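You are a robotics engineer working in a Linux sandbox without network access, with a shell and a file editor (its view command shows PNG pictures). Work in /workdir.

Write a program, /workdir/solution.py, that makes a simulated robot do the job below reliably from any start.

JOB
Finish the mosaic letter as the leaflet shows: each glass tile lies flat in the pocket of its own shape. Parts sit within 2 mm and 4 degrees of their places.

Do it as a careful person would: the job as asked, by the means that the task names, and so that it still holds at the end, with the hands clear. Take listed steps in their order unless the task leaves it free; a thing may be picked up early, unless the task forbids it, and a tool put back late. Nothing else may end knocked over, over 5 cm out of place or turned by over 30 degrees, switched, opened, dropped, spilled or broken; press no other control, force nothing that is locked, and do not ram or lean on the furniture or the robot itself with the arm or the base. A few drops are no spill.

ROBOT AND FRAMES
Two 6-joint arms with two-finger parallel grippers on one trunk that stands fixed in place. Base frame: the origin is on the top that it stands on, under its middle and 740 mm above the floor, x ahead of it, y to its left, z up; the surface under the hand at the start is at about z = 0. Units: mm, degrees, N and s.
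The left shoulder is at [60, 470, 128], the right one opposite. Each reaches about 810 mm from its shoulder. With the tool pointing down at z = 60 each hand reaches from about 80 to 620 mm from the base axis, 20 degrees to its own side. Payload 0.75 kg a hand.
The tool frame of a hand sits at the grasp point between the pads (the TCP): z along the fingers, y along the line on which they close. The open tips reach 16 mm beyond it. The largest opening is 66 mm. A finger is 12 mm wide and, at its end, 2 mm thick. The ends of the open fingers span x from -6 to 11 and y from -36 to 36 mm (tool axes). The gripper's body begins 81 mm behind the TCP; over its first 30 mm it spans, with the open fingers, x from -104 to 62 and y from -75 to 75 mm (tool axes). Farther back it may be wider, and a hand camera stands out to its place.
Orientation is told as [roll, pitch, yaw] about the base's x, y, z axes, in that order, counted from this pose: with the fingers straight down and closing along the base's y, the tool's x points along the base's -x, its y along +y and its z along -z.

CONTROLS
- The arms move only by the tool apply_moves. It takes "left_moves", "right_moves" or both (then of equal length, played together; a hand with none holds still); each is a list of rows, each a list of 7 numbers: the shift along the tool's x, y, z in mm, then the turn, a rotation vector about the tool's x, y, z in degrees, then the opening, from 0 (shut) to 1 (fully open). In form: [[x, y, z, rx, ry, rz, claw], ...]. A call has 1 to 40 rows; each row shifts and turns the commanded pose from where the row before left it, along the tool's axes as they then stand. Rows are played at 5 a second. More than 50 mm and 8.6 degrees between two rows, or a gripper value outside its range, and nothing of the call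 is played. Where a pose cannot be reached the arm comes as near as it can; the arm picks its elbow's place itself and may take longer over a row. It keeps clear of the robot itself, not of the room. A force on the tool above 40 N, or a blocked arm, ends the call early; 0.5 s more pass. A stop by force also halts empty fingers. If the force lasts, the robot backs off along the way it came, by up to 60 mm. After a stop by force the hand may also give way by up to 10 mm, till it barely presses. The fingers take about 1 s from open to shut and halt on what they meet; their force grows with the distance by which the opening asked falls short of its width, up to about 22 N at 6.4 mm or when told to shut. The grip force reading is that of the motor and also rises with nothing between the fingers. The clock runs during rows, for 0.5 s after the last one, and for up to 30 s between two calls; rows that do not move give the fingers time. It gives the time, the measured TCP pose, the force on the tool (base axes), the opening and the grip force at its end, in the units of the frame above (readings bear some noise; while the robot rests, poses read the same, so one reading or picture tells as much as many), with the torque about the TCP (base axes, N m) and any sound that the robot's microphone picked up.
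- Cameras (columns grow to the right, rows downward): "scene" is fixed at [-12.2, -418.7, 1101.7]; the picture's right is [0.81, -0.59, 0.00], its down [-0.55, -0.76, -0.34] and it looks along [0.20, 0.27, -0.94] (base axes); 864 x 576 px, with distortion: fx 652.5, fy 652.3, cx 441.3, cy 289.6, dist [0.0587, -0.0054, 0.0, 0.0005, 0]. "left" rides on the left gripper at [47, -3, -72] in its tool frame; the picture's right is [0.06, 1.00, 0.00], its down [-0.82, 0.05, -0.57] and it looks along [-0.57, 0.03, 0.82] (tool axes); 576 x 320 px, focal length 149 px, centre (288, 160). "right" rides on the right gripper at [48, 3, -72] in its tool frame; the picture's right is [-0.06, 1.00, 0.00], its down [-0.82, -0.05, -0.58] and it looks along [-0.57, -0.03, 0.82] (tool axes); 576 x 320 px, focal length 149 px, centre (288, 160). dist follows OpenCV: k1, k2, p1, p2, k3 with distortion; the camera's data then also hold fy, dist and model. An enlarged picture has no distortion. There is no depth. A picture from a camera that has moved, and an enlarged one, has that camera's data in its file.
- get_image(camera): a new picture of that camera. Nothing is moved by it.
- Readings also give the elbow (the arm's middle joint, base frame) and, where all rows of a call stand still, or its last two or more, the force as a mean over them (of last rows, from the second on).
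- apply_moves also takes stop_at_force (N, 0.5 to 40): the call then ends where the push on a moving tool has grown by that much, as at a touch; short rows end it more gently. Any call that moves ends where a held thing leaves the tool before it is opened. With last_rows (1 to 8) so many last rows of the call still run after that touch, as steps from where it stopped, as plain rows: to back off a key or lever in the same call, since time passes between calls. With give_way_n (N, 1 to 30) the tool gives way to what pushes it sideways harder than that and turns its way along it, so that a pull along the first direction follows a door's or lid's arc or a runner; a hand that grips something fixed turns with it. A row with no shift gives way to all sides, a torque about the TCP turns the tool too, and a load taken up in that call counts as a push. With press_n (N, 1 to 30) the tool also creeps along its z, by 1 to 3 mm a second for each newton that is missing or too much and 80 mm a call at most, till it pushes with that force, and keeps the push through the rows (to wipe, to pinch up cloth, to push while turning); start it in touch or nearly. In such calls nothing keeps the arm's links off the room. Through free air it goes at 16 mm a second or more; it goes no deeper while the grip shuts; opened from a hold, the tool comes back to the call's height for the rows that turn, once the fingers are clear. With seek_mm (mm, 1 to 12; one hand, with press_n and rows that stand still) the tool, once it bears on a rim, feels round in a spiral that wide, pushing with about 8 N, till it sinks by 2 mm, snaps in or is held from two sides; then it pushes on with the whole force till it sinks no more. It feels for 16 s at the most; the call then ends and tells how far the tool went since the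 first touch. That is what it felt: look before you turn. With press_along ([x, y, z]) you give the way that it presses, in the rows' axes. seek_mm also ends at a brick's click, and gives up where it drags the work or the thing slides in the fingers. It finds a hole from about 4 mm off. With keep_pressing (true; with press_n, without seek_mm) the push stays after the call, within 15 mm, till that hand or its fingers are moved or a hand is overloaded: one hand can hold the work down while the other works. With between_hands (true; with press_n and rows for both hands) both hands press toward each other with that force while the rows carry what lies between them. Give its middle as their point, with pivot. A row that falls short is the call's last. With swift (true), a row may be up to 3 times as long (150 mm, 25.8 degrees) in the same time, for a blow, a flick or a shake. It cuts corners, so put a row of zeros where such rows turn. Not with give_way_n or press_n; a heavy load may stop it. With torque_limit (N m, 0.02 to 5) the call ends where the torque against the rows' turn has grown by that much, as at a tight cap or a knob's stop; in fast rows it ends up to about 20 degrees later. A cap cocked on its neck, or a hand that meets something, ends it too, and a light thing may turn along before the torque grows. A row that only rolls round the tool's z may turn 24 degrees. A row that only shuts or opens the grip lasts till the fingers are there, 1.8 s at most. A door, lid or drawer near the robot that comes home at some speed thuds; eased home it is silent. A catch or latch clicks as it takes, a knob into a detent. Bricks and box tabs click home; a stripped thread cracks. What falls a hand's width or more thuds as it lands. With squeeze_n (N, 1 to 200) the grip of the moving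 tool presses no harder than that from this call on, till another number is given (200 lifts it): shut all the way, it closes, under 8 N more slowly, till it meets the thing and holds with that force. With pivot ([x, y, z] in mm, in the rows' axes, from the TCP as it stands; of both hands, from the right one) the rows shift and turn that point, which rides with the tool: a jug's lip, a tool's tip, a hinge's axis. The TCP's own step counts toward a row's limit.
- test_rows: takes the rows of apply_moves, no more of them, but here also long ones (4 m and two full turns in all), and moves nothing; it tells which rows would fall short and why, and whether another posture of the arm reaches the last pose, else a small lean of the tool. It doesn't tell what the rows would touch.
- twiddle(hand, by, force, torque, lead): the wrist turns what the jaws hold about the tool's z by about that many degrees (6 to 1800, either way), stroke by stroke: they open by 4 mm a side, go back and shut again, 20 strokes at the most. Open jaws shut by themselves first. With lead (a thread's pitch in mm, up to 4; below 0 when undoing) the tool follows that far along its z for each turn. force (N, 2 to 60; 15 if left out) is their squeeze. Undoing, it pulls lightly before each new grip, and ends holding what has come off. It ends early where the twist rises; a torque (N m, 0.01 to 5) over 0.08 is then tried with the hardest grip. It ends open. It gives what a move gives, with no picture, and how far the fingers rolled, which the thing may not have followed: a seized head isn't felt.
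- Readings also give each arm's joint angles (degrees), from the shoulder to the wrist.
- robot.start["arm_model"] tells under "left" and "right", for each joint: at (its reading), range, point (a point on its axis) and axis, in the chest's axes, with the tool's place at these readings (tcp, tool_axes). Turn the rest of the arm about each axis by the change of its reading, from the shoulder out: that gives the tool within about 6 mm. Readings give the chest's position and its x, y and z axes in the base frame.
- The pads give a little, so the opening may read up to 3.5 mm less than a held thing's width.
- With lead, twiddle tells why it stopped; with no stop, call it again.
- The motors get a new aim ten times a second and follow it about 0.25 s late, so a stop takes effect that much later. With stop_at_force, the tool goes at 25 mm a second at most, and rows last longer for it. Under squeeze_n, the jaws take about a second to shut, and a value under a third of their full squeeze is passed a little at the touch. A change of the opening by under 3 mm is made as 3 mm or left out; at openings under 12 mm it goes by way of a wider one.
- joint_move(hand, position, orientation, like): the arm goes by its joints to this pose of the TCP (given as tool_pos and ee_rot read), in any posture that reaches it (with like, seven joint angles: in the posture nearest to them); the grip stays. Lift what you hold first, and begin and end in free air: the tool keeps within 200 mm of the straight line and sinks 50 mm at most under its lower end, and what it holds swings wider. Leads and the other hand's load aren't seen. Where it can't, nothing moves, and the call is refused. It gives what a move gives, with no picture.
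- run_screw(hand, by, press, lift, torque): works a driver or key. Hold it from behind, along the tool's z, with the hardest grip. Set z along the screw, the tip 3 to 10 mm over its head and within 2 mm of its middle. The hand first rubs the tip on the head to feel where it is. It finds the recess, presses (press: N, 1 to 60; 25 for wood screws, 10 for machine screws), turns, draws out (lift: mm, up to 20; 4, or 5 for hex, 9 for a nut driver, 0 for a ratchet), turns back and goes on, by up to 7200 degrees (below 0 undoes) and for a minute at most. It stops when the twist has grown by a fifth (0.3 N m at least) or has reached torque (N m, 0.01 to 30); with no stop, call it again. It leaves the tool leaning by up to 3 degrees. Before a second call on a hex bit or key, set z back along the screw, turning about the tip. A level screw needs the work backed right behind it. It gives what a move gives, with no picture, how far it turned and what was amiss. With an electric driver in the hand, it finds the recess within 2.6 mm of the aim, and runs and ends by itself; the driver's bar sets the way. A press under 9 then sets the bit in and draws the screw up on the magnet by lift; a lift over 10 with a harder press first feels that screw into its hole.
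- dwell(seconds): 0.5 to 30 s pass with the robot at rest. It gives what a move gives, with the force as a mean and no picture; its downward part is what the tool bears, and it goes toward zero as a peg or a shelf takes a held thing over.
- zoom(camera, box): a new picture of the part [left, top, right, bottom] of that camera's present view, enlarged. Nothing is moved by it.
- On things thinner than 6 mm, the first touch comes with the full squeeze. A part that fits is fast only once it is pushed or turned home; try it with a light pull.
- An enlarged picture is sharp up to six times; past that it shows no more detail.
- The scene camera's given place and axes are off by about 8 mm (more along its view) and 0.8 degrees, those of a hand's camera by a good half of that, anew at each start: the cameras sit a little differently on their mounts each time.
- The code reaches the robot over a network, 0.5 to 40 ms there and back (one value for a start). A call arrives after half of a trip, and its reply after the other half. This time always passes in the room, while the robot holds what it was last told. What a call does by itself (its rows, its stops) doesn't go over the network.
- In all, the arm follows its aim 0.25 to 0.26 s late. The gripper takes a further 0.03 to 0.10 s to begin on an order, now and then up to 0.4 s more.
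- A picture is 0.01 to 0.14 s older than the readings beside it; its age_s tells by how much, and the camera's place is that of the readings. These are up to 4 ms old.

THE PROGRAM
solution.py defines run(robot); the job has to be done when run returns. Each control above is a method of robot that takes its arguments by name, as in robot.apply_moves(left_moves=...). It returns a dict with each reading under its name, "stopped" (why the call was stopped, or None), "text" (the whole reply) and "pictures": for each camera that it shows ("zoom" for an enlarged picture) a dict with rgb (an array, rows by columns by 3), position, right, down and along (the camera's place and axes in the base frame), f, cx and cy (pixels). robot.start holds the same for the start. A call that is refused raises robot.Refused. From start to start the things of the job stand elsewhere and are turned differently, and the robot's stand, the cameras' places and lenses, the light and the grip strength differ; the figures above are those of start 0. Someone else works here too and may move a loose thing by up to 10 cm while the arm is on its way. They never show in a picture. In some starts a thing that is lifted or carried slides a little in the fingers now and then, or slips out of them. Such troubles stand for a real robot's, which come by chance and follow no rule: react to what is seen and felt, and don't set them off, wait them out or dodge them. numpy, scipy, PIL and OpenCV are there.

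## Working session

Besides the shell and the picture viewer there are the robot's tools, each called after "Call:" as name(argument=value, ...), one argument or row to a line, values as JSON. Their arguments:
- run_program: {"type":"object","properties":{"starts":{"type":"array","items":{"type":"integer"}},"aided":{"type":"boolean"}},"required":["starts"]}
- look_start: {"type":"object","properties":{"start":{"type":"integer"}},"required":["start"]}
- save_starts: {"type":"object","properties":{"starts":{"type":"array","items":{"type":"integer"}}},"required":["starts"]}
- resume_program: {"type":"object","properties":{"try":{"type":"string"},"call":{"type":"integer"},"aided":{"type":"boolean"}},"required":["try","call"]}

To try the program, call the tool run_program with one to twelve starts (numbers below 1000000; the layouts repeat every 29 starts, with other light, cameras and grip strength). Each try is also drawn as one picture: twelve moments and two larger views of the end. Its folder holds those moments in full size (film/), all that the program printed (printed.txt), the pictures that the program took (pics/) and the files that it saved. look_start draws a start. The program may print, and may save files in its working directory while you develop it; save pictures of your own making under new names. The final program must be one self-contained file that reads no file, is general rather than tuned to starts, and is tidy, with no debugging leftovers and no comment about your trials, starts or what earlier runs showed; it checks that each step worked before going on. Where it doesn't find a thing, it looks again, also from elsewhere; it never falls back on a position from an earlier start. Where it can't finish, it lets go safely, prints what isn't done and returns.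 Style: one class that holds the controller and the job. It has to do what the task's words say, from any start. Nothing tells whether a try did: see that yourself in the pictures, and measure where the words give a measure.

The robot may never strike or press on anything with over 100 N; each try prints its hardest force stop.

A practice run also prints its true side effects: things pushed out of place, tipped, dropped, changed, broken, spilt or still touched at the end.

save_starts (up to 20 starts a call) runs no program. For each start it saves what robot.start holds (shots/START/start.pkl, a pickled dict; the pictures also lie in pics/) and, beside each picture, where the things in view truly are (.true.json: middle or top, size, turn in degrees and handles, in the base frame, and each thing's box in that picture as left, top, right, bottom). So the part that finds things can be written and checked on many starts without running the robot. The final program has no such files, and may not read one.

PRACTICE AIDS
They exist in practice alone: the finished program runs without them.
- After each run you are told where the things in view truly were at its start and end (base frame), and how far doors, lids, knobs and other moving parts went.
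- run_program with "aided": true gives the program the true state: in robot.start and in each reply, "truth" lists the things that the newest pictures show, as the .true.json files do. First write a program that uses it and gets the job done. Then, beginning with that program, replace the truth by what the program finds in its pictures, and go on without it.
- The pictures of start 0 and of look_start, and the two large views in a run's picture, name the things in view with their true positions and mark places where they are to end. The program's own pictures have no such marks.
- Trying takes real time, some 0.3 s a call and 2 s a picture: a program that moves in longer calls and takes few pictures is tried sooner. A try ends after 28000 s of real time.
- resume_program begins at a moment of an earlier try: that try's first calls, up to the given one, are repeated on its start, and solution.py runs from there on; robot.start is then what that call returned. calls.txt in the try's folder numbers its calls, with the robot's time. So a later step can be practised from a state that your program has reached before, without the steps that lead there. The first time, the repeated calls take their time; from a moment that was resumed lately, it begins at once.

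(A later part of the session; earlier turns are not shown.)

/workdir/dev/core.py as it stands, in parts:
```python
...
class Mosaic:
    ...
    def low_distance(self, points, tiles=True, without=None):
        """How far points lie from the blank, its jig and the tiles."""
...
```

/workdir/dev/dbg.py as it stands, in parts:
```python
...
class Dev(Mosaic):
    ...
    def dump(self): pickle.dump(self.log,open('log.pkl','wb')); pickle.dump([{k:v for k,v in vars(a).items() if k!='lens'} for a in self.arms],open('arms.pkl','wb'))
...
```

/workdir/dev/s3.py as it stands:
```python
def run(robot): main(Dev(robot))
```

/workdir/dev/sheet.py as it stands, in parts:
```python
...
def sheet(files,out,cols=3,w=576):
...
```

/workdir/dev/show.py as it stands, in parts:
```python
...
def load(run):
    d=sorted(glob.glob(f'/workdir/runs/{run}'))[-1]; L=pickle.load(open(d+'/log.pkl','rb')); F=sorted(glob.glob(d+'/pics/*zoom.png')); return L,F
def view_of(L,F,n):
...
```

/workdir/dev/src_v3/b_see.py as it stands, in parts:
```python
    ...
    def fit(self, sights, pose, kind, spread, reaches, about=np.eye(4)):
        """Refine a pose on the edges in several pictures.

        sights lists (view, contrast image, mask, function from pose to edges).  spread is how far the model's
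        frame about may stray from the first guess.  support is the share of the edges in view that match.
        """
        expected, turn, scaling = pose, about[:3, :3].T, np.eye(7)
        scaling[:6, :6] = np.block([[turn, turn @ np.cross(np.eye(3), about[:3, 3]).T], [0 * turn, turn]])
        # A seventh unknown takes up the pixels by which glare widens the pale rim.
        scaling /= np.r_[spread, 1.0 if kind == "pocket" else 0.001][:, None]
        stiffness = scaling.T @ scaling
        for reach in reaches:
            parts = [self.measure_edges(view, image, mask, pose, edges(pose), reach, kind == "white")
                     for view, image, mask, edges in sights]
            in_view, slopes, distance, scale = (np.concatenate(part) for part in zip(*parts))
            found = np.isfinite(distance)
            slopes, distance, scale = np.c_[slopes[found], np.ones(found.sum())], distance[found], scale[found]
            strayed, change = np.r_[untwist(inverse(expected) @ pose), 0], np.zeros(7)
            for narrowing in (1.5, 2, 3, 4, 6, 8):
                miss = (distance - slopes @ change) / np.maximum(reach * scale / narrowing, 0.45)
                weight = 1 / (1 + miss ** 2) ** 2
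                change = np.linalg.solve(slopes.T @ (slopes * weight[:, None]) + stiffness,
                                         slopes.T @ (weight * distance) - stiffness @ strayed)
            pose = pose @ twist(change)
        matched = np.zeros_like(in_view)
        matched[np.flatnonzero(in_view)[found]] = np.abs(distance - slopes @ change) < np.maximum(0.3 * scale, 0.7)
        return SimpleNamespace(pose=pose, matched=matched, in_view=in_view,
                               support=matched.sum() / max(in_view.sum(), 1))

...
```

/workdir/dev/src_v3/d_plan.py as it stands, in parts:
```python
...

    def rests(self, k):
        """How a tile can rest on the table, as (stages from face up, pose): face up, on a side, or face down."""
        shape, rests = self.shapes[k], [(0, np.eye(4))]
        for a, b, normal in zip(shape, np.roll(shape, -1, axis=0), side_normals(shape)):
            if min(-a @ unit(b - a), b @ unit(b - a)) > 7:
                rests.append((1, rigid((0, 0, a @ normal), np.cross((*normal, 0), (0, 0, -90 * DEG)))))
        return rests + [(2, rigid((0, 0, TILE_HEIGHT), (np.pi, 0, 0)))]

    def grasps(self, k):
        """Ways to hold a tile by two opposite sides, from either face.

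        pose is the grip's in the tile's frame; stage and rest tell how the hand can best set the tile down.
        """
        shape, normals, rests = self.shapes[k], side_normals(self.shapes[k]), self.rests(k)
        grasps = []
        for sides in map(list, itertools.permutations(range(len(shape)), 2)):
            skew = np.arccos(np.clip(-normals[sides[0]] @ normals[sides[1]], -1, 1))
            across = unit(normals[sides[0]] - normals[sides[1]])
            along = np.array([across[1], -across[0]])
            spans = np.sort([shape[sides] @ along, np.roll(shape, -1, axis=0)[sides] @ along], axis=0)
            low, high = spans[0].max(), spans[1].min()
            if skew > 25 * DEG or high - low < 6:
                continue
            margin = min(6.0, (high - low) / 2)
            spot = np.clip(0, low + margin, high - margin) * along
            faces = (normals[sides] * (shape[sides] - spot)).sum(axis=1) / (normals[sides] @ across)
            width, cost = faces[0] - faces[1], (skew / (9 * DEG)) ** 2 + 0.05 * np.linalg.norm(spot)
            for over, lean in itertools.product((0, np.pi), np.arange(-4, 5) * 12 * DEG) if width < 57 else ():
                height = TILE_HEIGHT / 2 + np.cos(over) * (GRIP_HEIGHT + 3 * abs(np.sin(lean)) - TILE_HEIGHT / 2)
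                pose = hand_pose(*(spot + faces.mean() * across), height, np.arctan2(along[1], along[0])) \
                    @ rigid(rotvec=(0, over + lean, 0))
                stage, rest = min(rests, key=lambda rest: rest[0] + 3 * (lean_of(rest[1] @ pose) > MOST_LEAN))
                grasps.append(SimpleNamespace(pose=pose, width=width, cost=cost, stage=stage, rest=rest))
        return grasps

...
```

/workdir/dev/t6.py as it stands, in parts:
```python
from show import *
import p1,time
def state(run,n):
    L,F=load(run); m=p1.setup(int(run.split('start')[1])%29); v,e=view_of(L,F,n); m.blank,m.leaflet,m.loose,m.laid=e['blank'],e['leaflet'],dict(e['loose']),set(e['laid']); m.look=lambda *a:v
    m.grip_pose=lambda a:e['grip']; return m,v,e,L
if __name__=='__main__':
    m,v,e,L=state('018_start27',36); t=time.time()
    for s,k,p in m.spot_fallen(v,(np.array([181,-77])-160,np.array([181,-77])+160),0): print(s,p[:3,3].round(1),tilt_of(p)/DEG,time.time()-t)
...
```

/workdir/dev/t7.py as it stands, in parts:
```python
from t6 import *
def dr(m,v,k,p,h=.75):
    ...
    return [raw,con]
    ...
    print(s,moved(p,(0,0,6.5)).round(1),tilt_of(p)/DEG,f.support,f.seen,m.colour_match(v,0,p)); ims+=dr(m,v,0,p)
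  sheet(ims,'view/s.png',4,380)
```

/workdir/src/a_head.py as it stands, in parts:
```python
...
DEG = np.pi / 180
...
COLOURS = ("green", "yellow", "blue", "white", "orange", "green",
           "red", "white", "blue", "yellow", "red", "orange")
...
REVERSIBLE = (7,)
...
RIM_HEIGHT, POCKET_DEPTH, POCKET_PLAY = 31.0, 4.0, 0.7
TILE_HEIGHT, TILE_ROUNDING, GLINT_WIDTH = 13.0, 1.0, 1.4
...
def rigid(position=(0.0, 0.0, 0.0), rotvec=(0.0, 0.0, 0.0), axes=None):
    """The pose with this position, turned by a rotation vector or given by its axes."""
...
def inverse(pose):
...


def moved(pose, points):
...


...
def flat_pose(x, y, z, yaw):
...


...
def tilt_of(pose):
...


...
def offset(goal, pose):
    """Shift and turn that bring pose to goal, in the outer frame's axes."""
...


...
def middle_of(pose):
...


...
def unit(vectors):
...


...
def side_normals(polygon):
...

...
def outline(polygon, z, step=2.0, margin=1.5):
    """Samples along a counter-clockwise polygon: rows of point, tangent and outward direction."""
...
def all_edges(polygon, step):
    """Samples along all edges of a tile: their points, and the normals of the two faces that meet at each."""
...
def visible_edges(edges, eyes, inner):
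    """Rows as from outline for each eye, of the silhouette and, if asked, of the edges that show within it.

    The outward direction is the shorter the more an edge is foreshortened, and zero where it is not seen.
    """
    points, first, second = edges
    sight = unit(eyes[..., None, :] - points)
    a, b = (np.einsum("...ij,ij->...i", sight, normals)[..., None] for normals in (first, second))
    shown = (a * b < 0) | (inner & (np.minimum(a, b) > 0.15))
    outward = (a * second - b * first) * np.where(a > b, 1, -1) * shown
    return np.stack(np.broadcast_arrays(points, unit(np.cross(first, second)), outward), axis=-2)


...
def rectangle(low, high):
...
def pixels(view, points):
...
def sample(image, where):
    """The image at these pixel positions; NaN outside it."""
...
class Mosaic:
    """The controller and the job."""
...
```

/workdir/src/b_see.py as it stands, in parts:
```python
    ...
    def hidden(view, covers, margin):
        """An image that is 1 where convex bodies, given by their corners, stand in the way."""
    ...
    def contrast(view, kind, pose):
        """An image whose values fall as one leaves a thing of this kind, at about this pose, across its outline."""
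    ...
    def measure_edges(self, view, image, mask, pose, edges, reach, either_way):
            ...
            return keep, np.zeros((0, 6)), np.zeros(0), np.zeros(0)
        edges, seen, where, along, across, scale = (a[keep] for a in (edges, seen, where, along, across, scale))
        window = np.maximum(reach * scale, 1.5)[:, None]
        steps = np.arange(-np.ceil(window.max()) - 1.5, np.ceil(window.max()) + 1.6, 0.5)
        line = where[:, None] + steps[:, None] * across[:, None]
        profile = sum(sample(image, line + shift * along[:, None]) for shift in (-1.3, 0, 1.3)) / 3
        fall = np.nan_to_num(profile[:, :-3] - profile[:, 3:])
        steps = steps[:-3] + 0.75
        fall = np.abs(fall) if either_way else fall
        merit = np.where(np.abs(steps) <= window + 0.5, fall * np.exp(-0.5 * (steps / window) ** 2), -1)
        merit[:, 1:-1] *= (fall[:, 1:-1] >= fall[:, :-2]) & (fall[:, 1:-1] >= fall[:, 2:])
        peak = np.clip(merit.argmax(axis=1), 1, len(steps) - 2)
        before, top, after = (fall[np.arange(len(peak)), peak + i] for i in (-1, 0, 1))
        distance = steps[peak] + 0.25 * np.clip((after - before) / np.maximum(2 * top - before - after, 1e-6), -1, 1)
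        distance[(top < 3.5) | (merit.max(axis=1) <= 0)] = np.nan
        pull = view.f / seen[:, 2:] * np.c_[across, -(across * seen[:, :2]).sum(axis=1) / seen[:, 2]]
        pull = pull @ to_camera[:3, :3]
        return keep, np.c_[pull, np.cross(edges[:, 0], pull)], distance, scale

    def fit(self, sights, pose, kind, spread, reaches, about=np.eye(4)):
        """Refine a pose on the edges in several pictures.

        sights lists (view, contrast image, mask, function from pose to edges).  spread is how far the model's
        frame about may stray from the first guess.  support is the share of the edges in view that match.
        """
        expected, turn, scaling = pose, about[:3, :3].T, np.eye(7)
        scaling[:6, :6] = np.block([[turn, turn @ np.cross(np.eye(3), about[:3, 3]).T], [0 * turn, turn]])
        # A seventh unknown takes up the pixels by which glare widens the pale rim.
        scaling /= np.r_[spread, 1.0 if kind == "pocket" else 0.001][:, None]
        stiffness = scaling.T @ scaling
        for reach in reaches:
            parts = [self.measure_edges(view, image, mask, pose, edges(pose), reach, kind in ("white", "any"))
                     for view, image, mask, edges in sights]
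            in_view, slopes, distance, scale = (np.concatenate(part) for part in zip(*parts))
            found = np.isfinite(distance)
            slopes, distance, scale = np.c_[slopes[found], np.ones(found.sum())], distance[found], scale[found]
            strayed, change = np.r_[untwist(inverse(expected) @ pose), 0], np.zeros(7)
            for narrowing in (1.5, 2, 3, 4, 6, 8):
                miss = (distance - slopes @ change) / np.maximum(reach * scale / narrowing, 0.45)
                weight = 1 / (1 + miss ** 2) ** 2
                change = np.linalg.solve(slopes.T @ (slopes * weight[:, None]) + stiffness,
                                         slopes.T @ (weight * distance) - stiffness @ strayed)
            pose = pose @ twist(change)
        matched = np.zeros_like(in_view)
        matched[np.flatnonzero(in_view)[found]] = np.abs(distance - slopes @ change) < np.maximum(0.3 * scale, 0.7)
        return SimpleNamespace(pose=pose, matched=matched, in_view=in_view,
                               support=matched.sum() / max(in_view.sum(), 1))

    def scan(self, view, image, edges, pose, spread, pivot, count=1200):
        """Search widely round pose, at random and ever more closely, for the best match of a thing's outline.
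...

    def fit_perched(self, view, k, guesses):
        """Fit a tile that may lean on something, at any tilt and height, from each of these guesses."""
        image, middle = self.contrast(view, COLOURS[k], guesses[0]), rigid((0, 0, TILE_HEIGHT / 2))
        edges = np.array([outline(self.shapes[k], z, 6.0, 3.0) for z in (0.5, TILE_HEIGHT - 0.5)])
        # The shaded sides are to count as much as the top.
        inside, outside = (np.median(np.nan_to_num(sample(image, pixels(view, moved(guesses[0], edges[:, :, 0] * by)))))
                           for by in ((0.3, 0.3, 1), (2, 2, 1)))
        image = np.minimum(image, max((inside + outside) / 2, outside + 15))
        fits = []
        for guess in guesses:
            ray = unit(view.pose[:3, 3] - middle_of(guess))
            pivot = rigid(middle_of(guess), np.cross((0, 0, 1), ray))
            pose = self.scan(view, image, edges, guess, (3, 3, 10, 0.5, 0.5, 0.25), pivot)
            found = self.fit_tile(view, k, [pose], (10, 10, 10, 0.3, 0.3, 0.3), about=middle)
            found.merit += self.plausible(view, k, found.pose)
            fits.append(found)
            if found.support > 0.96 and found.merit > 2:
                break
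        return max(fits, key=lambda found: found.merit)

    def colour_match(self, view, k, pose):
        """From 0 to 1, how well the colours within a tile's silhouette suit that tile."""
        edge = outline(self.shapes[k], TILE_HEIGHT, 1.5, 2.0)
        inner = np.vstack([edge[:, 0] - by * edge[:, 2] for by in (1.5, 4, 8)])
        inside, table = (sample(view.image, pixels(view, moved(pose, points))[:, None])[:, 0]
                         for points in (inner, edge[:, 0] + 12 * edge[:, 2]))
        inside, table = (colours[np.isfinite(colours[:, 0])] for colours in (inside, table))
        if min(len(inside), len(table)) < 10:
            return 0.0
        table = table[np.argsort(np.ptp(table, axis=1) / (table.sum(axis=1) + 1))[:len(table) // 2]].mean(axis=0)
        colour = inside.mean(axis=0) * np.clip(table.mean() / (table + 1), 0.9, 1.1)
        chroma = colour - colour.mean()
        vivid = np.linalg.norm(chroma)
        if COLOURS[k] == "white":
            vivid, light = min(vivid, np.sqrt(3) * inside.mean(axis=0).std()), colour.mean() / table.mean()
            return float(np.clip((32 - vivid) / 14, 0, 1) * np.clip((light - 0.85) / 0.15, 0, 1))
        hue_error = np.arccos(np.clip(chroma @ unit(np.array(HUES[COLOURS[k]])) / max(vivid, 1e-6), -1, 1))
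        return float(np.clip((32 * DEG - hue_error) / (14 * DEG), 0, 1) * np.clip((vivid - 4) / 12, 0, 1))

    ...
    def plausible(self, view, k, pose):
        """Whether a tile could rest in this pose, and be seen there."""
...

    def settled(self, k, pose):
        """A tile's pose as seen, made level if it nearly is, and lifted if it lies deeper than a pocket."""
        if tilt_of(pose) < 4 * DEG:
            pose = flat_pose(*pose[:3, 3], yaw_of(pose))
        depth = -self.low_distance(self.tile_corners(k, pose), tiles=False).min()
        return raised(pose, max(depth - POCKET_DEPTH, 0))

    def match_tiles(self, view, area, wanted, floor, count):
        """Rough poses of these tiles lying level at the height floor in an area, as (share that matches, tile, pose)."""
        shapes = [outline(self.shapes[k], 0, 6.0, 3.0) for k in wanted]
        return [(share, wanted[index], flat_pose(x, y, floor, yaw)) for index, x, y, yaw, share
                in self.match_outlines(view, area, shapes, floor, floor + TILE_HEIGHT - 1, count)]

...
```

```bash
cd /workdir && python3 - <<'E'
import re
def sub(f,a,b):
    s=open(f).read(); assert s.count(a)==1,(f,a,s.count(a)); open(f,'w').write(s.replace(a,b))
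def between(f,a,b,new):
    s=open(f).read(); i=s.index(a); j=s.index(b,i); open(f,'w').write(s[:i]+new+s[j:])
between('src/b_see.py','    def fit_perched(self','    def colour_match','''    def tumbles(self, view, k, middle):
        """Ways in which a tile on the line of sight through middle may lie, as (pose, spread, pivot) for scan.

        It rests on one of its faces or sides; where something is near, it may also lean on that.
        """
        ray, yaws = unit(view.pose[:3, 3] - middle), np.arange(10) * 36 * DEG
        for stage, rest in self.rests(k, 2):
            on_table = middle + ray * (middle_of(rest)[2] - middle[2]) / ray[2]
            for yaw in yaws:
                pose = flat_pose(*on_table, yaw) @ rigid(-middle_of(rest)) @ rest
                pose = self.settled(view, k, pose)
                yield pose, (4, 4, 1 + 4 * (middle_of(pose)[2] > on_table[2] + 1), 0.02, 0.02, 0.25), \\
                    rigid(middle_of(pose))
                if stage != 1 and self.low_distance(middle_of(pose), without=k) < 40:
                    yield pose, (3, 3, 10, 0.5, 0.5, 0.25), rigid(middle_of(pose), np.cross((0, 0, 1), ray))

    def fit_tumbled(self, view, k, middle, expected=None):
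        """Fit a tile that lies anyhow about a place, perhaps near an expected pose."""
        image, mask = self.contrast(view, COLOURS[k], rigid(middle)), self.hidden(view, view.covers, 1.0)
        # The shaded sides are to count as much as the top.
        ring = outline(rectangle((-1, -1), (1, 1)), 0.0, 0.2, 0.1)[:, :1]
        inside, outside = (np.median(np.nan_to_num(sample(image, pixels(view, middle + by * ring)))) for by in (5, 42))
        clipped = np.minimum(image, max((inside + outside) / 2, outside + 15))
        rough, fine = (all_edges(self.shapes[k], step) for step in (9.0, 1.5))

        def search(pose, spread, pivot, count):
            return self.scan(view, clipped, lambda eyes: visible_edges(rough, eyes, False), pose, spread, pivot, count)

        tries = [(*search(*tumble, 300), *tumble[1:]) for tumble in self.tumbles(view, k, middle)]
        tries.sort(key=lambda found: -found[1])
        if expected is not None:
            tries.insert(0, (expected, 0, (4, 4, 4, 0.1, 0.1, 0.1), rigid(middle_of(expected))))
        fits = []
        for pose, _, spread, pivot in tries[:8]:
            pivot = rigid(middle_of(pose), axes=pivot[:3, :3])
            pose, fall = search(pose, np.multiply(spread, 0.5), pivot, 600)
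            sight = view, image, mask, lambda pose: visible_edges(fine, moved(inverse(pose), view.pose[:3, 3]), True)
            found = self.fit([sight], pose, "any", spread, (2.0, 1.2, 0.8, 0.5), inverse(pose) @ pivot)
            found.seen = found.in_view.sum() / sight[3](found.pose)[:, 2].any(axis=1).sum()
            found.fall = fall
            fits.append(found)
        most = max(found.fall for found in fits)
        for found in fits:
            found.merit = found.support + found.fall / max(most, 1) + self.plausible(view, k, found.pose) - 0.03 * tilt_of(found.pose)
        self.fits = fits
        return max(fits, key=lambda found: found.merit)

''')
between('src/b_see.py','    def settled(self','    def match_tiles','''    def settled(self, view, k, pose):
        """A tile's pose as seen, brought to rest on a face or side if it nearly does, and out of what it is sunk in."""
        for _, rest in self.rests(k, 2):
            up = pose[:3, :3] @ rest[2, :3]
            if up[2] > np.cos(4 * DEG):
                pose = rigid(middle_of(pose), np.cross(up, (0, 0, 1))) @ rigid(-middle_of(pose)) @ pose
        lifts = np.outer(np.arange(40), unit(view.pose[:3, 3] - middle_of(pose)))
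        points = moved(pose, all_edges(self.shapes[k], 9.0)[0]) + lifts[:, None]
        depths = -np.minimum(self.low_distance(points, without=k), points[..., 2]).min(axis=1)
        return rigid(lifts[np.argmax(depths < POCKET_DEPTH)]) @ pose

''')
between('src/d_plan.py','    def rests(self','    def grasps','''    def rests(self, k, margin=7):
        """How a tile can rest on the table, as (stages from face up, pose): face up, on a side, or face down.

        A side counts if it reaches past the tile's middle by margin both ways.
        """
        shape, rests = self.shapes[k], [(0, np.eye(4))]
        for a, b, normal in zip(shape, np.roll(shape, -1, axis=0), side_normals(shape)):
            if min(-a @ unit(b - a), b @ unit(b - a)) > margin:
                rests.append((1, rigid((0, 0, a @ normal), np.cross((*normal, 0), (0, 0, -90 * DEG)))))
        return rests if k in REVERSIBLE else rests + [(2, rigid((0, 0, TILE_HEIGHT), (np.pi, 0, 0)))]

''')
E
cat > dev/u2.py <<'E'
from t7 import *
import time
from multiprocessing import Pool
D=pickle.load(open('fallen.pkl','rb'))
# run, tile, picture range, middle, tilt
EP=[('023_start10',0,63,87,(361,57,12),166),('023_start10',0,90,119,(316,268,19),90),('023_start12',2,81,280,(147,-4,12),90),('023_start19',5,114,115,(415,144,6),180),
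('023_start19',5,118,154,(381,157,6),180),('023_start19',2,67,75,(306,-195,7),180),('023_start19',2,76,80,(320,-210,13),90),('023_start3',1,58,181,(321,170,37),179),('023_start3',1,184,195,(265,-128,13),90),
('023_start3',1,199,210,(269,-122,13),90),('023_start6',0,54,57,(361,-12,6),180),('023_start6',0,66,66,(464,254,18),90),('023_start6',2,90,94,(118,-53,19),90),('023_start6',8,188,191,(290,-35,25),32),('023_start6',6,162,163,(234,-159,10),17),
('023_start6',3,104,105,(275,71,39),9),('023_start6',7,178,179,(238,-83,38),5),('023_start19',3,80,95,(277,65,48),34),('023_start23',6,102,105,(255,51,36),5),('023_start23',7,116,119,(242,40,43),6),('018_start27',0,36,36,(190,-80,20),48)]
def cases():
    for run,k,a,b,mid,tilt in EP:
        seen=set()
        for r,n,c,s,p,m in D:
            if r==run and a<=n<=b and c==COLOURS[k] and n not in seen and np.linalg.norm(middle_of(s)[:2]-mid[:2])<(22 if run[1]=='2' else 60): seen.add(n); yield run,k,n,s,np.array(mid),tilt,p,m
def one(c):
    run,k,n,s,mid,tilt,p,old=c; m,v,e,L=state(run,n); m.loose.pop(k,None); t=time.time()
    f=m.fit_tumbled(v,k,middle_of(s)); t=time.time()-t
    good=lambda p:np.linalg.norm((middle_of(p)-mid)*(1,1,.5))<8 and abs(tilt_of(p)/DEG-tilt)<9
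    return (run,k,n,good(p),old,good(f.pose),f.support,f.fall,tilt_of(f.pose)/DEG,middle_of(f.pose)-mid,t,[(good(g.pose),round(g.support,2),round(g.fall),round(tilt_of(g.pose)/DEG)) for g in m.fits],f.pose)
if __name__=='__main__':
    C=list(cases()); 
    from collections import Counter
    cnt=Counter(); keep=[]
    for c in C:
        cnt[c[0],c[1],tuple(c[4])]+=1
        if cnt[c[0],c[1],tuple(c[4])]<=int(sys.argv[1]): keep.append(c)
    print(len(C),len(keep))
    cv2.setNumThreads(1)
    with Pool(2) as P: R=P.map(one,keep,1)
    pickle.dump(R,open('u2.pkl','wb'))
    for r in R:
        if not r[5] or r[6]<.8: print(r[0][4:],r[1],'#%d old %d %d new %d %.2f fall %.0f tilt %.0f'%r[2:9],r[9].round(),[g[1:] for g in r[11] if g[0]][:2])
    print('old',np.mean([r[3] for r in R]),'new',np.mean([r[5] for r in R]),'time',np.mean([r[10] for r in R]),'support good',np.percentile([r[6] for r in R if r[5]],[5,25,50]))
E
cd dev; bash build.sh dev/dbg.py dev/s3.py; export OMP_NUM_THREADS=1 OPENBLAS_NUM_THREADS=1; time python3 u2.py 6
```

```text
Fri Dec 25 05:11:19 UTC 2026
159 67
start10 0 #64 old 0 97 new 1 0.74 fall 17 tilt 169 [ 0. -2. -1.] [(np.float64(0.74), 17, 169), (np.float64(0.74), 17, 169)]
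start10 0 #65 old 1 100 new 0 0.48 fall 16 tilt 121 [-13.  17.  18.] []
start10 0 #66 old 1 82 new 1 0.76 fall 19 tilt 169 [ 0. -2. -1.] [(np.float64(0.76), 19, 169), (np.float64(0.77), 19, 169)]
start10 0 #70 old 1 92 new 1 0.72 fall 14 tilt 169 [-2.  0.  0.] [(np.float64(0.72), 14, 169), (np.float64(0.71), 14, 167)]
start10 0 #90 old 0 50 new 1 0.60 fall 22 tilt 91 [-1.  1.  1.] [(np.float64(0.6), 22, 91), (np.float64(0.5), 21, 93)]
start10 0 #95 old 0 40 new 1 0.72 fall 11 tilt 90 [-2.  1. -1.] [(np.float64(0.23), 8, 91), (np.float64(0.36), 11, 89)]
start10 0 #97 old 1 86 new 1 0.79 fall 15 tilt 89 [-0.  1.  1.] [(np.float64(0.79), 15, 89), (np.float64(0.79), 15, 89)]
start10 0 #100 old 1 93 new 1 0.72 fall 14 tilt 91 [-0.  1.  1.] [(np.float64(0.72), 14, 91), (np.float64(0.72), 14, 91)]
start10 0 #104 old 0 55 new 1 0.61 fall 25 tilt 82 [-5. -2. -1.] [(np.float64(0.74), 19, 90), (np.float64(0.79), 16, 90)]
start12 2 #81 old 0 47 new 1 0.68 fall 14 tilt 88 [0. 0. 4.] [(np.float64(0.6), 14, 88), (np.float64(0.6), 15, 88)]
start12 2 #117 old 0 92 new 0 0.63 fall 28 tilt 160 [1. 2. 4.] []
start19 5 #118 old 1 87 new 1 0.67 fall 14 tilt 177 [1. 2. 2.] [(np.float64(0.68), 13, 178), (np.float64(0.68), 13, 177)]
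start19 5 #124 old 1 95 new 1 0.76 fall 14 tilt 178 [0. 1. 1.] [(np.float64(0.76), 14, 178), (np.float64(0.73), 13, 178)]
start19 5 #128 old 1 97 new 1 0.76 fall 20 tilt 178 [ 1. -0. -0.] [(np.float64(0.78), 19, 178), (np.float64(0.78), 18, 178)]
start19 2 #67 old 1 100 new 1 0.76 fall 12 tilt 176 [-1. -1.  3.] [(np.float64(0.74), 12, 176), (np.float64(0.76), 12, 176)]
start19 2 #76 old 0 92 new 0 0.83 fall 28 tilt 179 [-15.  15.  -6.] []
start19 2 #79 old 1 100 new 1 0.70 fall 29 tilt 88 [-1. -0.  1.] [(np.float64(0.7), 29, 88), (np.float64(0.63), 28, 88)]
start3 1 #79 old 0 63 new 0 0.28 fall 25 tilt 107 [-3.  7. 22.] []
start3 1 #83 old 0 68 new 0 0.46 fall 17 tilt 98 [ 0. -5.  1.] []
start3 1 #89 old 0 100 new 1 0.73 fall 11 tilt 178 [ 1. -1.  2.] [(np.float64(0.73), 11, 178)]
start3 1 #98 old 0 43 new 0 0.32 fall 26 tilt 90 [ 2.  8. 19.] []
start3 1 #209 old 0 78 new 1 0.78 fall 33 tilt 90 [-7.  0.  2.] [(np.float64(0.78), 33, 90), (np.float64(0.78), 32, 90)]
start3 1 #210 old 0 67 new 0 0.78 fall 34 tilt 93 [ 1. 11.  2.] [(np.float64(0.64), 34, 88), (np.float64(0.76), 33, 87)]
start6 0 #54 old 1 100 new 0 0.76 fall 8 tilt 106 [14. -9. -1.] []
start6 0 #55 old 0 84 new 0 0.58 fall 13 tilt 116 [12. 15. 30.] []
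start6 0 #56 old 1 100 new 0 0.22 fall 15 tilt 94 [ 2. 17. 15.] []
start6 0 #57 old 1 100 new 0 0.90 fall 25 tilt 171 [-6.  1.  5.] [(np.float64(0.55), 24, 175), (np.float64(0.69), 25, 177)]
start6 0 #66 old 1 100 new 0 0.18 fall 12 tilt 178 [29. 22. -8.] []
start6 2 #94 old 1 100 new 0 0.41 fall 7 tilt 86 [ 17. -14.   3.] []
start6 8 #190 old 1 97 new 1 0.69 fall 30 tilt 34 [-0. -1.  2.] [(np.float64(0.68), 30, 34), (np.float64(0.66), 30, 31)]
start6 8 #191 old 1 100 new 0 0.38 fall 11 tilt 103 [-26.  -3.  49.] []
start6 6 #162 old 1 100 new 0 0.63 fall 8 tilt 49 [ -1. -17.   9.] []
start6 6 #163 old 1 100 new 0 0.30 fall 1 tilt 0 [-11. -16.  -4.] []
start6 3 #104 old 1 96 new 0 0.15 fall 0 tilt 90 [10. -7. 15.] []
start6 3 #105 old 1 84 new 0 0.54 fall 17 tilt 91 [ -3. -12.  14.] []
start6 7 #178 old 1 98 new 0 0.47 fall 0 tilt 87 [16. -7.  9.] []
start19 3 #90 old 1 86 new 0 0.72 fall 25 tilt 2 [-2.  4. -1.] [(np.float64(0.6), 27, 30)]
start19 3 #93 old 0 77 new 0 0.53 fall 28 tilt 2 [-2. -1. -9.] [(np.float64(0.51), 29, 32)]
start19 3 #94 old 0 77 new 0 0.51 fall 29 tilt 8 [  1.   1. -13.] [(np.float64(0.38), 25, 28), (np.float64(0.32), 23, 41)]
start19 3 #95 old 0 81 new 0 0.40 fall 25 tilt 4 [  0.   8. -12.] []
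old 0.6268656716417911 new 0.6567164179104478 time 3.089267670218624 support good [0.6745716  0.75503356 0.82554238]
real	1m46.217s
user	3m25.429s
sys	0m1.346s
```

```bash
cd /workdir/dev && ls ../runs/023_start6/pics | grep -c png; ls ../runs/023_start6/pics | grep png | sed -n '50,58p' | tr '\n' ' '; cat > u3.py <<'E'
from t7 import *
R=pickle.load(open('u2.pkl','rb'))
def dr2(m,v,k,p,W=250):
    E=visible_edges(all_edges(m.shapes[k],2.),moved(inverse(p),v.pose[:3,3]),True); E=E[np.abs(E[:,2]).sum(1)>0]; P=pixels(v,moved(p,E[:,0])); c=(P.min(0)+P.max(0))/2; z=W/2/(np.ptp(P,axis=0).max()*.75)
    M=np.array([[z,0,W/2-c[0]*z],[0,z,W/2-c[1]*z]]); w=lambda im:cv2.warpAffine(im,M,(W,W),flags=cv2.INTER_CUBIC)
    raw=w(v.image[...,::-1].astype(np.uint8)); con=Mosaic.contrast(v,COLOURS[k],p); con=w(cv2.cvtColor(cv2.normalize(con,None,0,255,cv2.NORM_MINMAX).astype(np.uint8),cv2.COLOR_GRAY2BGR))
    for q in (P-.5)@M[:,:2].T+M[:,2]: cv2.circle(con,(int(q[0]*4),int(q[1]*4)),4,(255,0,255),-1,cv2.LINE_AA,2)
    cv2.putText(raw,'#%d'%v.n,(4,16),0,.5,(0,255,255),1)
    return [raw,con]
if __name__=='__main__':
    ims=[]
    for a in sys.argv[1:]:
        s,n=a.split(':'); r=[r for r in R if r[0].endswith('start'+s) and r[2]==int(n)][0]; m,v,e,L=state(r[0],r[2]); ims+=dr2(m,v,r[1],r[-1])
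    sheet(ims,'view/s.png',6,250)
E
python3 u3.py 10:65 10:90 12:81 12:117 19:118 19:67 3:79 6:56 6:163 6:104 19:90 19:93
```

```text
246
091_zoom.png 092_zoom.png 096_zoom.png 1000_zoom.png 1002_zoom.png 103_zoom.png 107_zoom.png 117_zoom.png 121_zoom.png 
```

View /workdir/dev/view/s.png

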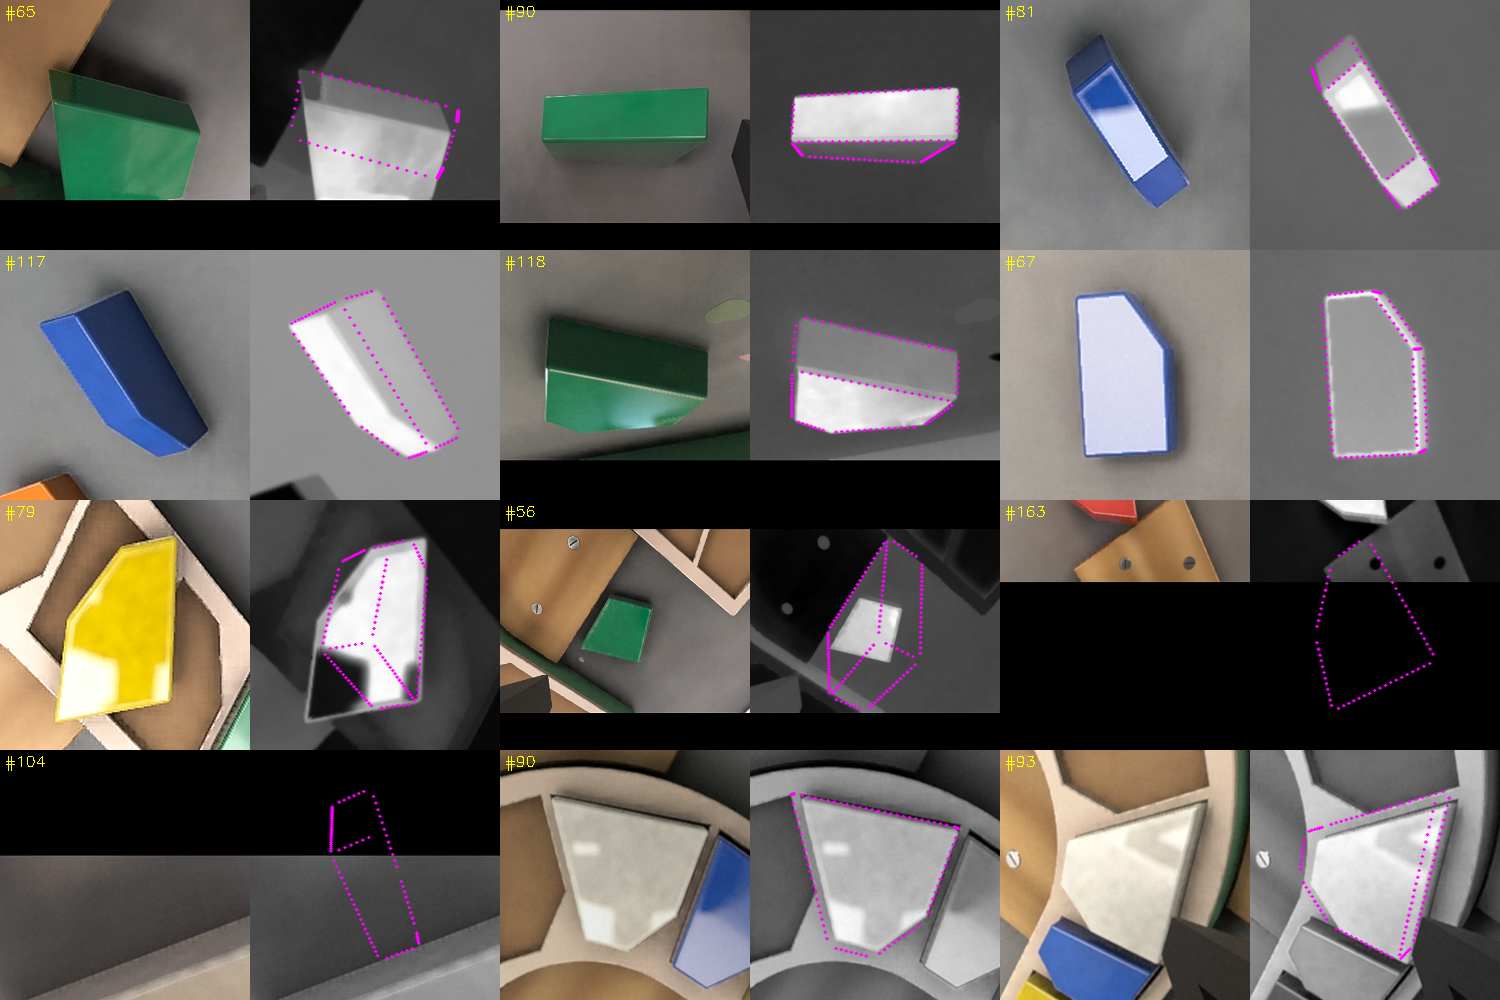

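```bash
cd /workdir && sed -i "s|F=sorted(glob.glob(d+'/pics/\*zoom.png'))|F=sorted(glob.glob(d+'/pics/*zoom.png'),key=lambda f:int(os.path.basename(f).split('_')[0]))|" dev/show.py && python3 - <<'E'
def sub(f,a,b):
    s=open(f).read(); assert s.count(a)==1,(f,a,s.count(a)); open(f,'w').write(s.replace(a,b))
def between(f,a,b,new):
    s=open(f).read(); i=s.index(a); j=s.index(b,i); open(f,'w').write(s[:i]+new+s[j:])
between('src/b_see.py','        fits = []\n        for pose, _, spread, pivot in tries[:8]','    def colour_match','''        fits = []
        for pose, _, spread, pivot in tries:
            if len(fits) == 8 or any(np.linalg.norm(offset(pose, found.pose)[3:]) < 0.2 for found in fits):
                continue
            pivot = rigid(middle_of(pose), axes=pivot[:3, :3])
            pose, fall = search(pose, np.multiply(spread, 0.5), pivot, 600)
            edges = lambda pose: visible_edges(fine, moved(inverse(pose), view.pose[:3, 3]), True)
            found = self.fit([(view, shades, mask, edges)], pose, "any", spread, (2.0, 1.2, 0.8, 0.8), inverse(pose) @ pivot)
            found.seen = found.in_view.sum() / edges(found.pose)[:, 2].any(axis=1).sum()
            found.fall = fall
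            fits.append(found)
        most = max(found.fall for found in fits)
        for found in fits:
            found.merit = found.support + found.fall / max(most, 1) + self.plausible(view, k, found.pose) - 0.03 * tilt_of(found.pose)
        self.fits = fits
        return max(fits, key=lambda found: found.merit)

''')
sub('src/b_see.py','''        rough, fine = (all''','''        shades = view.image
        rough, fine = (all''')
sub('src/b_see.py','''        fall = np.abs(fall) if either_way else fall
''','''        if either_way:
            fall = np.linalg.norm(np.atleast_3d(fall), axis=2)
''')
sub('src/b_see.py','''np.abs(distance - slopes @ change) < np.maximum(0.3 * scale, 0.7)''','''np.abs(distance - slopes @ change) < np.maximum(0.6 * reach * scale, 0.7)''')
sub('dev/u2.py',"('023_start19',3,80,95,(277,65,48),34),","")
sub('dev/u2.py',"round(g.support,2)","float(round(g.support,2))")
E
cd dev; bash build.sh dev/dbg.py dev/s3.py; export OMP_NUM_THREADS=1 OPENBLAS_NUM_THREADS=1; time python3 u2.py 6
```

```text
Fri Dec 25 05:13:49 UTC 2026
155 63
start10 0 #64 old 0 97 new 0 0.65 fall 21 tilt 46 [-13.  18.   8.] [(0.86, 17, 166)]
start10 0 #65 old 1 100 new 0 0.87 fall 13 tilt 16 [-1. -3. -6.] []
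start10 0 #70 old 1 92 new 1 0.73 fall 14 tilt 161 [-1.  0. -4.] [(0.73, 14, 161), (0.59, 14, 162)]
start10 0 #90 old 0 50 new 1 0.79 fall 22 tilt 88 [-1.  1. -2.] [(0.79, 22, 88), (0.57, 19, 88)]
start10 0 #94 old 0 40 new 1 0.62 fall 24 tilt 83 [-5. -1. -2.] [(0.62, 24, 83), (0.79, 14, 91)]
start10 0 #95 old 0 40 new 1 0.79 fall 11 tilt 91 [-1.  1. -1.] [(0.51, 8, 92), (0.59, 11, 89)]
start10 0 #104 old 0 55 new 1 0.79 fall 19 tilt 91 [-0.  1. -0.] [(0.79, 19, 91), (0.56, 18, 88)]
start12 2 #84 old 0 54 new 1 0.75 fall 22 tilt 91 [1. 0. 4.] [(0.75, 22, 91), (0.57, 17, 92)]
start12 2 #88 old 0 40 new 1 0.72 fall 22 tilt 88 [-0. -0.  3.] [(0.72, 22, 88), (0.52, 18, 90)]
start12 2 #93 old 0 46 new 1 0.63 fall 19 tilt 90 [-0.  1.  5.] [(0.63, 19, 90), (0.51, 14, 88)]
start12 2 #117 old 0 92 new 0 0.72 fall 28 tilt 140 [ -5.  -5. -10.] []
start19 5 #114 old 1 96 new 1 0.77 fall 21 tilt 177 [-0.  0.  2.] [(0.77, 21, 177)]
start19 5 #127 old 1 100 new 1 0.80 fall 32 tilt 179 [0. 2. 4.] [(0.8, 32, 179)]
start19 2 #67 old 1 100 new 1 0.75 fall 12 tilt 177 [-1. -1.  4.] [(0.75, 12, 177)]
start19 2 #76 old 0 92 new 0 0.89 fall 27 tilt 179 [-16.  16.  -7.] []
start3 1 #79 old 0 63 new 0 0.42 fall 26 tilt 89 [ 0.  8. 24.] []
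start3 1 #83 old 0 68 new 0 0.49 fall 17 tilt 99 [ 1. -6.  6.] []
start3 1 #98 old 0 43 new 0 0.48 fall 25 tilt 1 [ -1.   6. -16.] []
start3 1 #210 old 0 67 new 0 0.95 fall 34 tilt 89 [ 0. 11.  1.] [(0.75, 34, 91), (0.7, 30, 90)]
start6 0 #54 old 1 100 new 1 0.74 fall 23 tilt 177 [ 0. -1. -2.] [(0.74, 23, 177)]
start6 3 #104 old 1 96 new 0 0.70 fall 26 tilt 18 [-4. -0. 23.] []
start6 3 #105 old 1 84 new 0 0.75 fall 22 tilt 25 [-6. -7. 16.] [(0.56, 24, 3), (0.68, 23, 0)]
start23 6 #105 old 1 98 new 1 0.79 fall 34 tilt 9 [-1.  2.  5.] [(0.79, 34, 9), (0.69, 34, 5)]
old 0.6507936507936508 new 0.8412698412698413 time 2.607333319527762 support good [0.72642617 0.8030303  0.87974684]
real	1m24.141s
user	2m43.924s
sys	0m1.020s
```

```bash
cd /workdir && python3 - <<'E'
def sub(f,a,b):
    s=open(f).read(); assert s.count(a)==1,(f,a,s.count(a)); open(f,'w').write(s.replace(a,b))
def between(f,a,b,new):
    s=open(f).read(); i=s.index(a); j=s.index(b,i); open(f,'w').write(s[:i]+new+s[j:])
sub('src/a_head.py','''of the silhouette and, if asked, of the edges that show within it.''','''of the silhouette or else of the edges that show within it.''')
sub('src/a_head.py','''shown = (a * b < 0) | (inner & (np.minimum(a, b) > 0.15))''','''shown = np.minimum(a, b) > 0.15 if inner else a * b < 0''')
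sub('src/b_see.py','reach, kind in ("white", "any"))','reach, kind == "white")')
sub('src/b_see.py','        if either_way:\n','        if either_way or image.ndim == 3:\n')
sub('src/b_see.py','''        shades = view.image
''','')
sub('src/b_see.py','''np.maximum(0.6 * reach * scale, 0.7)''','''np.maximum(play * scale, 0.7)''')
sub('src/b_see.py','''    def fit(self, sights, pose, kind, spread, reaches, about=np.eye(4)):''','''    def fit(self, sights, pose, kind, spread, reaches, about=np.eye(4), play=0.3):''')
between('src/b_see.py','            edges = lambda pose: visible_edges(fine','            found.fall = fall','''            sights = [(view, shades, mask, lambda pose, inner=inner: visible_edges(fine, moved(inverse(pose), view.pose[:3, 3]), inner))
                      for shades, inner in ((image, False), (view.image, True))]
            found = self.fit(sights, pose, COLOURS[k], spread, (2.0, 1.2, 0.8, 0.8), inverse(pose) @ pivot, 0.6)
            found.seen = found.in_view.sum() / sum(s[3](found.pose)[:, 2].any(axis=1).sum() for s in sights)
''')
sub('dev/u2.py',"    print('old'","    print('wrong support',np.sort([r[6] for r in R if not r[5]]).round(2))\n    print('old'")
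sub('dev/u2.py',"('023_start19',2,76,80","('023_start19',2,77,80")
sub('dev/u2.py',"('023_start3',1,199,210","('023_start3',1,199,209")
E
cd dev; bash build.sh dev/dbg.py dev/s3.py; export OMP_NUM_THREADS=1 OPENBLAS_NUM_THREADS=1; time python3 u2.py 6
```

```text
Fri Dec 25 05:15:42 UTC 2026
153 61
start10 0 #90 old 0 50 new 1 0.53 fall 22 tilt 87 [-0.  0. -1.] [(0.53, 22, 87), (0.46, 19, 88)]
start10 0 #94 old 0 40 new 1 0.63 fall 24 tilt 83 [-5. -1. -2.] [(0.63, 24, 83), (0.55, 14, 90)]
start10 0 #95 old 0 40 new 1 0.78 fall 11 tilt 90 [-2.  1. -1.] [(0.31, 8, 91), (0.4, 11, 89)]
start10 0 #97 old 1 86 new 1 0.75 fall 15 tilt 90 [0. 1. 1.] [(0.75, 15, 90), (0.47, 11, 91)]
start10 0 #100 old 1 93 new 1 0.77 fall 14 tilt 89 [-1.  2. -2.] [(0.77, 14, 89), (0.54, 10, 91)]
start10 0 #104 old 0 55 new 1 0.66 fall 25 tilt 82 [-5. -2.  0.] [(0.8, 19, 90), (0.36, 18, 89)]
start12 2 #81 old 0 47 new 1 0.68 fall 14 tilt 88 [-0.  0.  2.] [(0.62, 14, 88), (0.68, 14, 88)]
start12 2 #93 old 0 46 new 1 0.72 fall 19 tilt 89 [-0.  1.  5.] [(0.72, 19, 89), (0.49, 14, 88)]
start12 2 #117 old 0 92 new 0 0.73 fall 28 tilt 139 [ -5.  -6. -10.] []
start19 5 #114 old 1 96 new 1 0.54 fall 21 tilt 177 [ 0. -1.  3.] [(0.54, 21, 177)]
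start19 5 #123 old 1 100 new 1 0.64 fall 32 tilt 179 [0. 2. 4.] [(0.64, 32, 179)]
start3 1 #79 old 0 63 new 0 0.39 fall 26 tilt 89 [ 0.  8. 23.] []
start3 1 #83 old 0 68 new 0 0.46 fall 17 tilt 99 [-0. -5. -2.] []
start3 1 #98 old 0 43 new 0 0.35 fall 25 tilt 1 [  0.   5. -15.] []
start6 0 #57 old 1 100 new 1 0.69 fall 31 tilt 179 [1. 0. 0.] [(0.69, 31, 179)]
start6 2 #93 old 1 98 new 1 0.76 fall 27 tilt 89 [ 2. -1.  3.] [(0.76, 27, 89), (0.37, 13, 92)]
start6 3 #104 old 1 96 new 0 0.64 fall 27 tilt 142 [-1. -3.  3.] []
start6 3 #105 old 1 84 new 0 0.74 fall 22 tilt 24 [-6. -7. 16.] [(0.48, 24, 4), (0.46, 23, 0)]
wrong support [0.35 0.39 0.46 0.64 0.73 0.74]
old 0.6721311475409836 new 0.9016393442622951 time 2.700096278894143 support good [0.63675005 0.83041045 0.91275168]
real	1m24.446s
user	2m44.240s
sys	0m1.250s
```

```bash
cd /workdir/dev && python3 - <<'E'
s=open('u3.py').read()
s=s.replace("E=visible_edges(all_edges(m.shapes[k],2.),moved(inverse(p),v.pose[:3,3]),True);","E=np.vstack([visible_edges(all_edges(m.shapes[k],2.),moved(inverse(p),v.pose[:3,3]),i) for i in (0,1)]);")
open('u3.py','w').write(s)
E
python3 u3.py 10:90 10:94 10:104 19:114 19:123 6:57 3:83 3:98 6:104 6:105 12:93 12:117
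```

```text
(no output)
```

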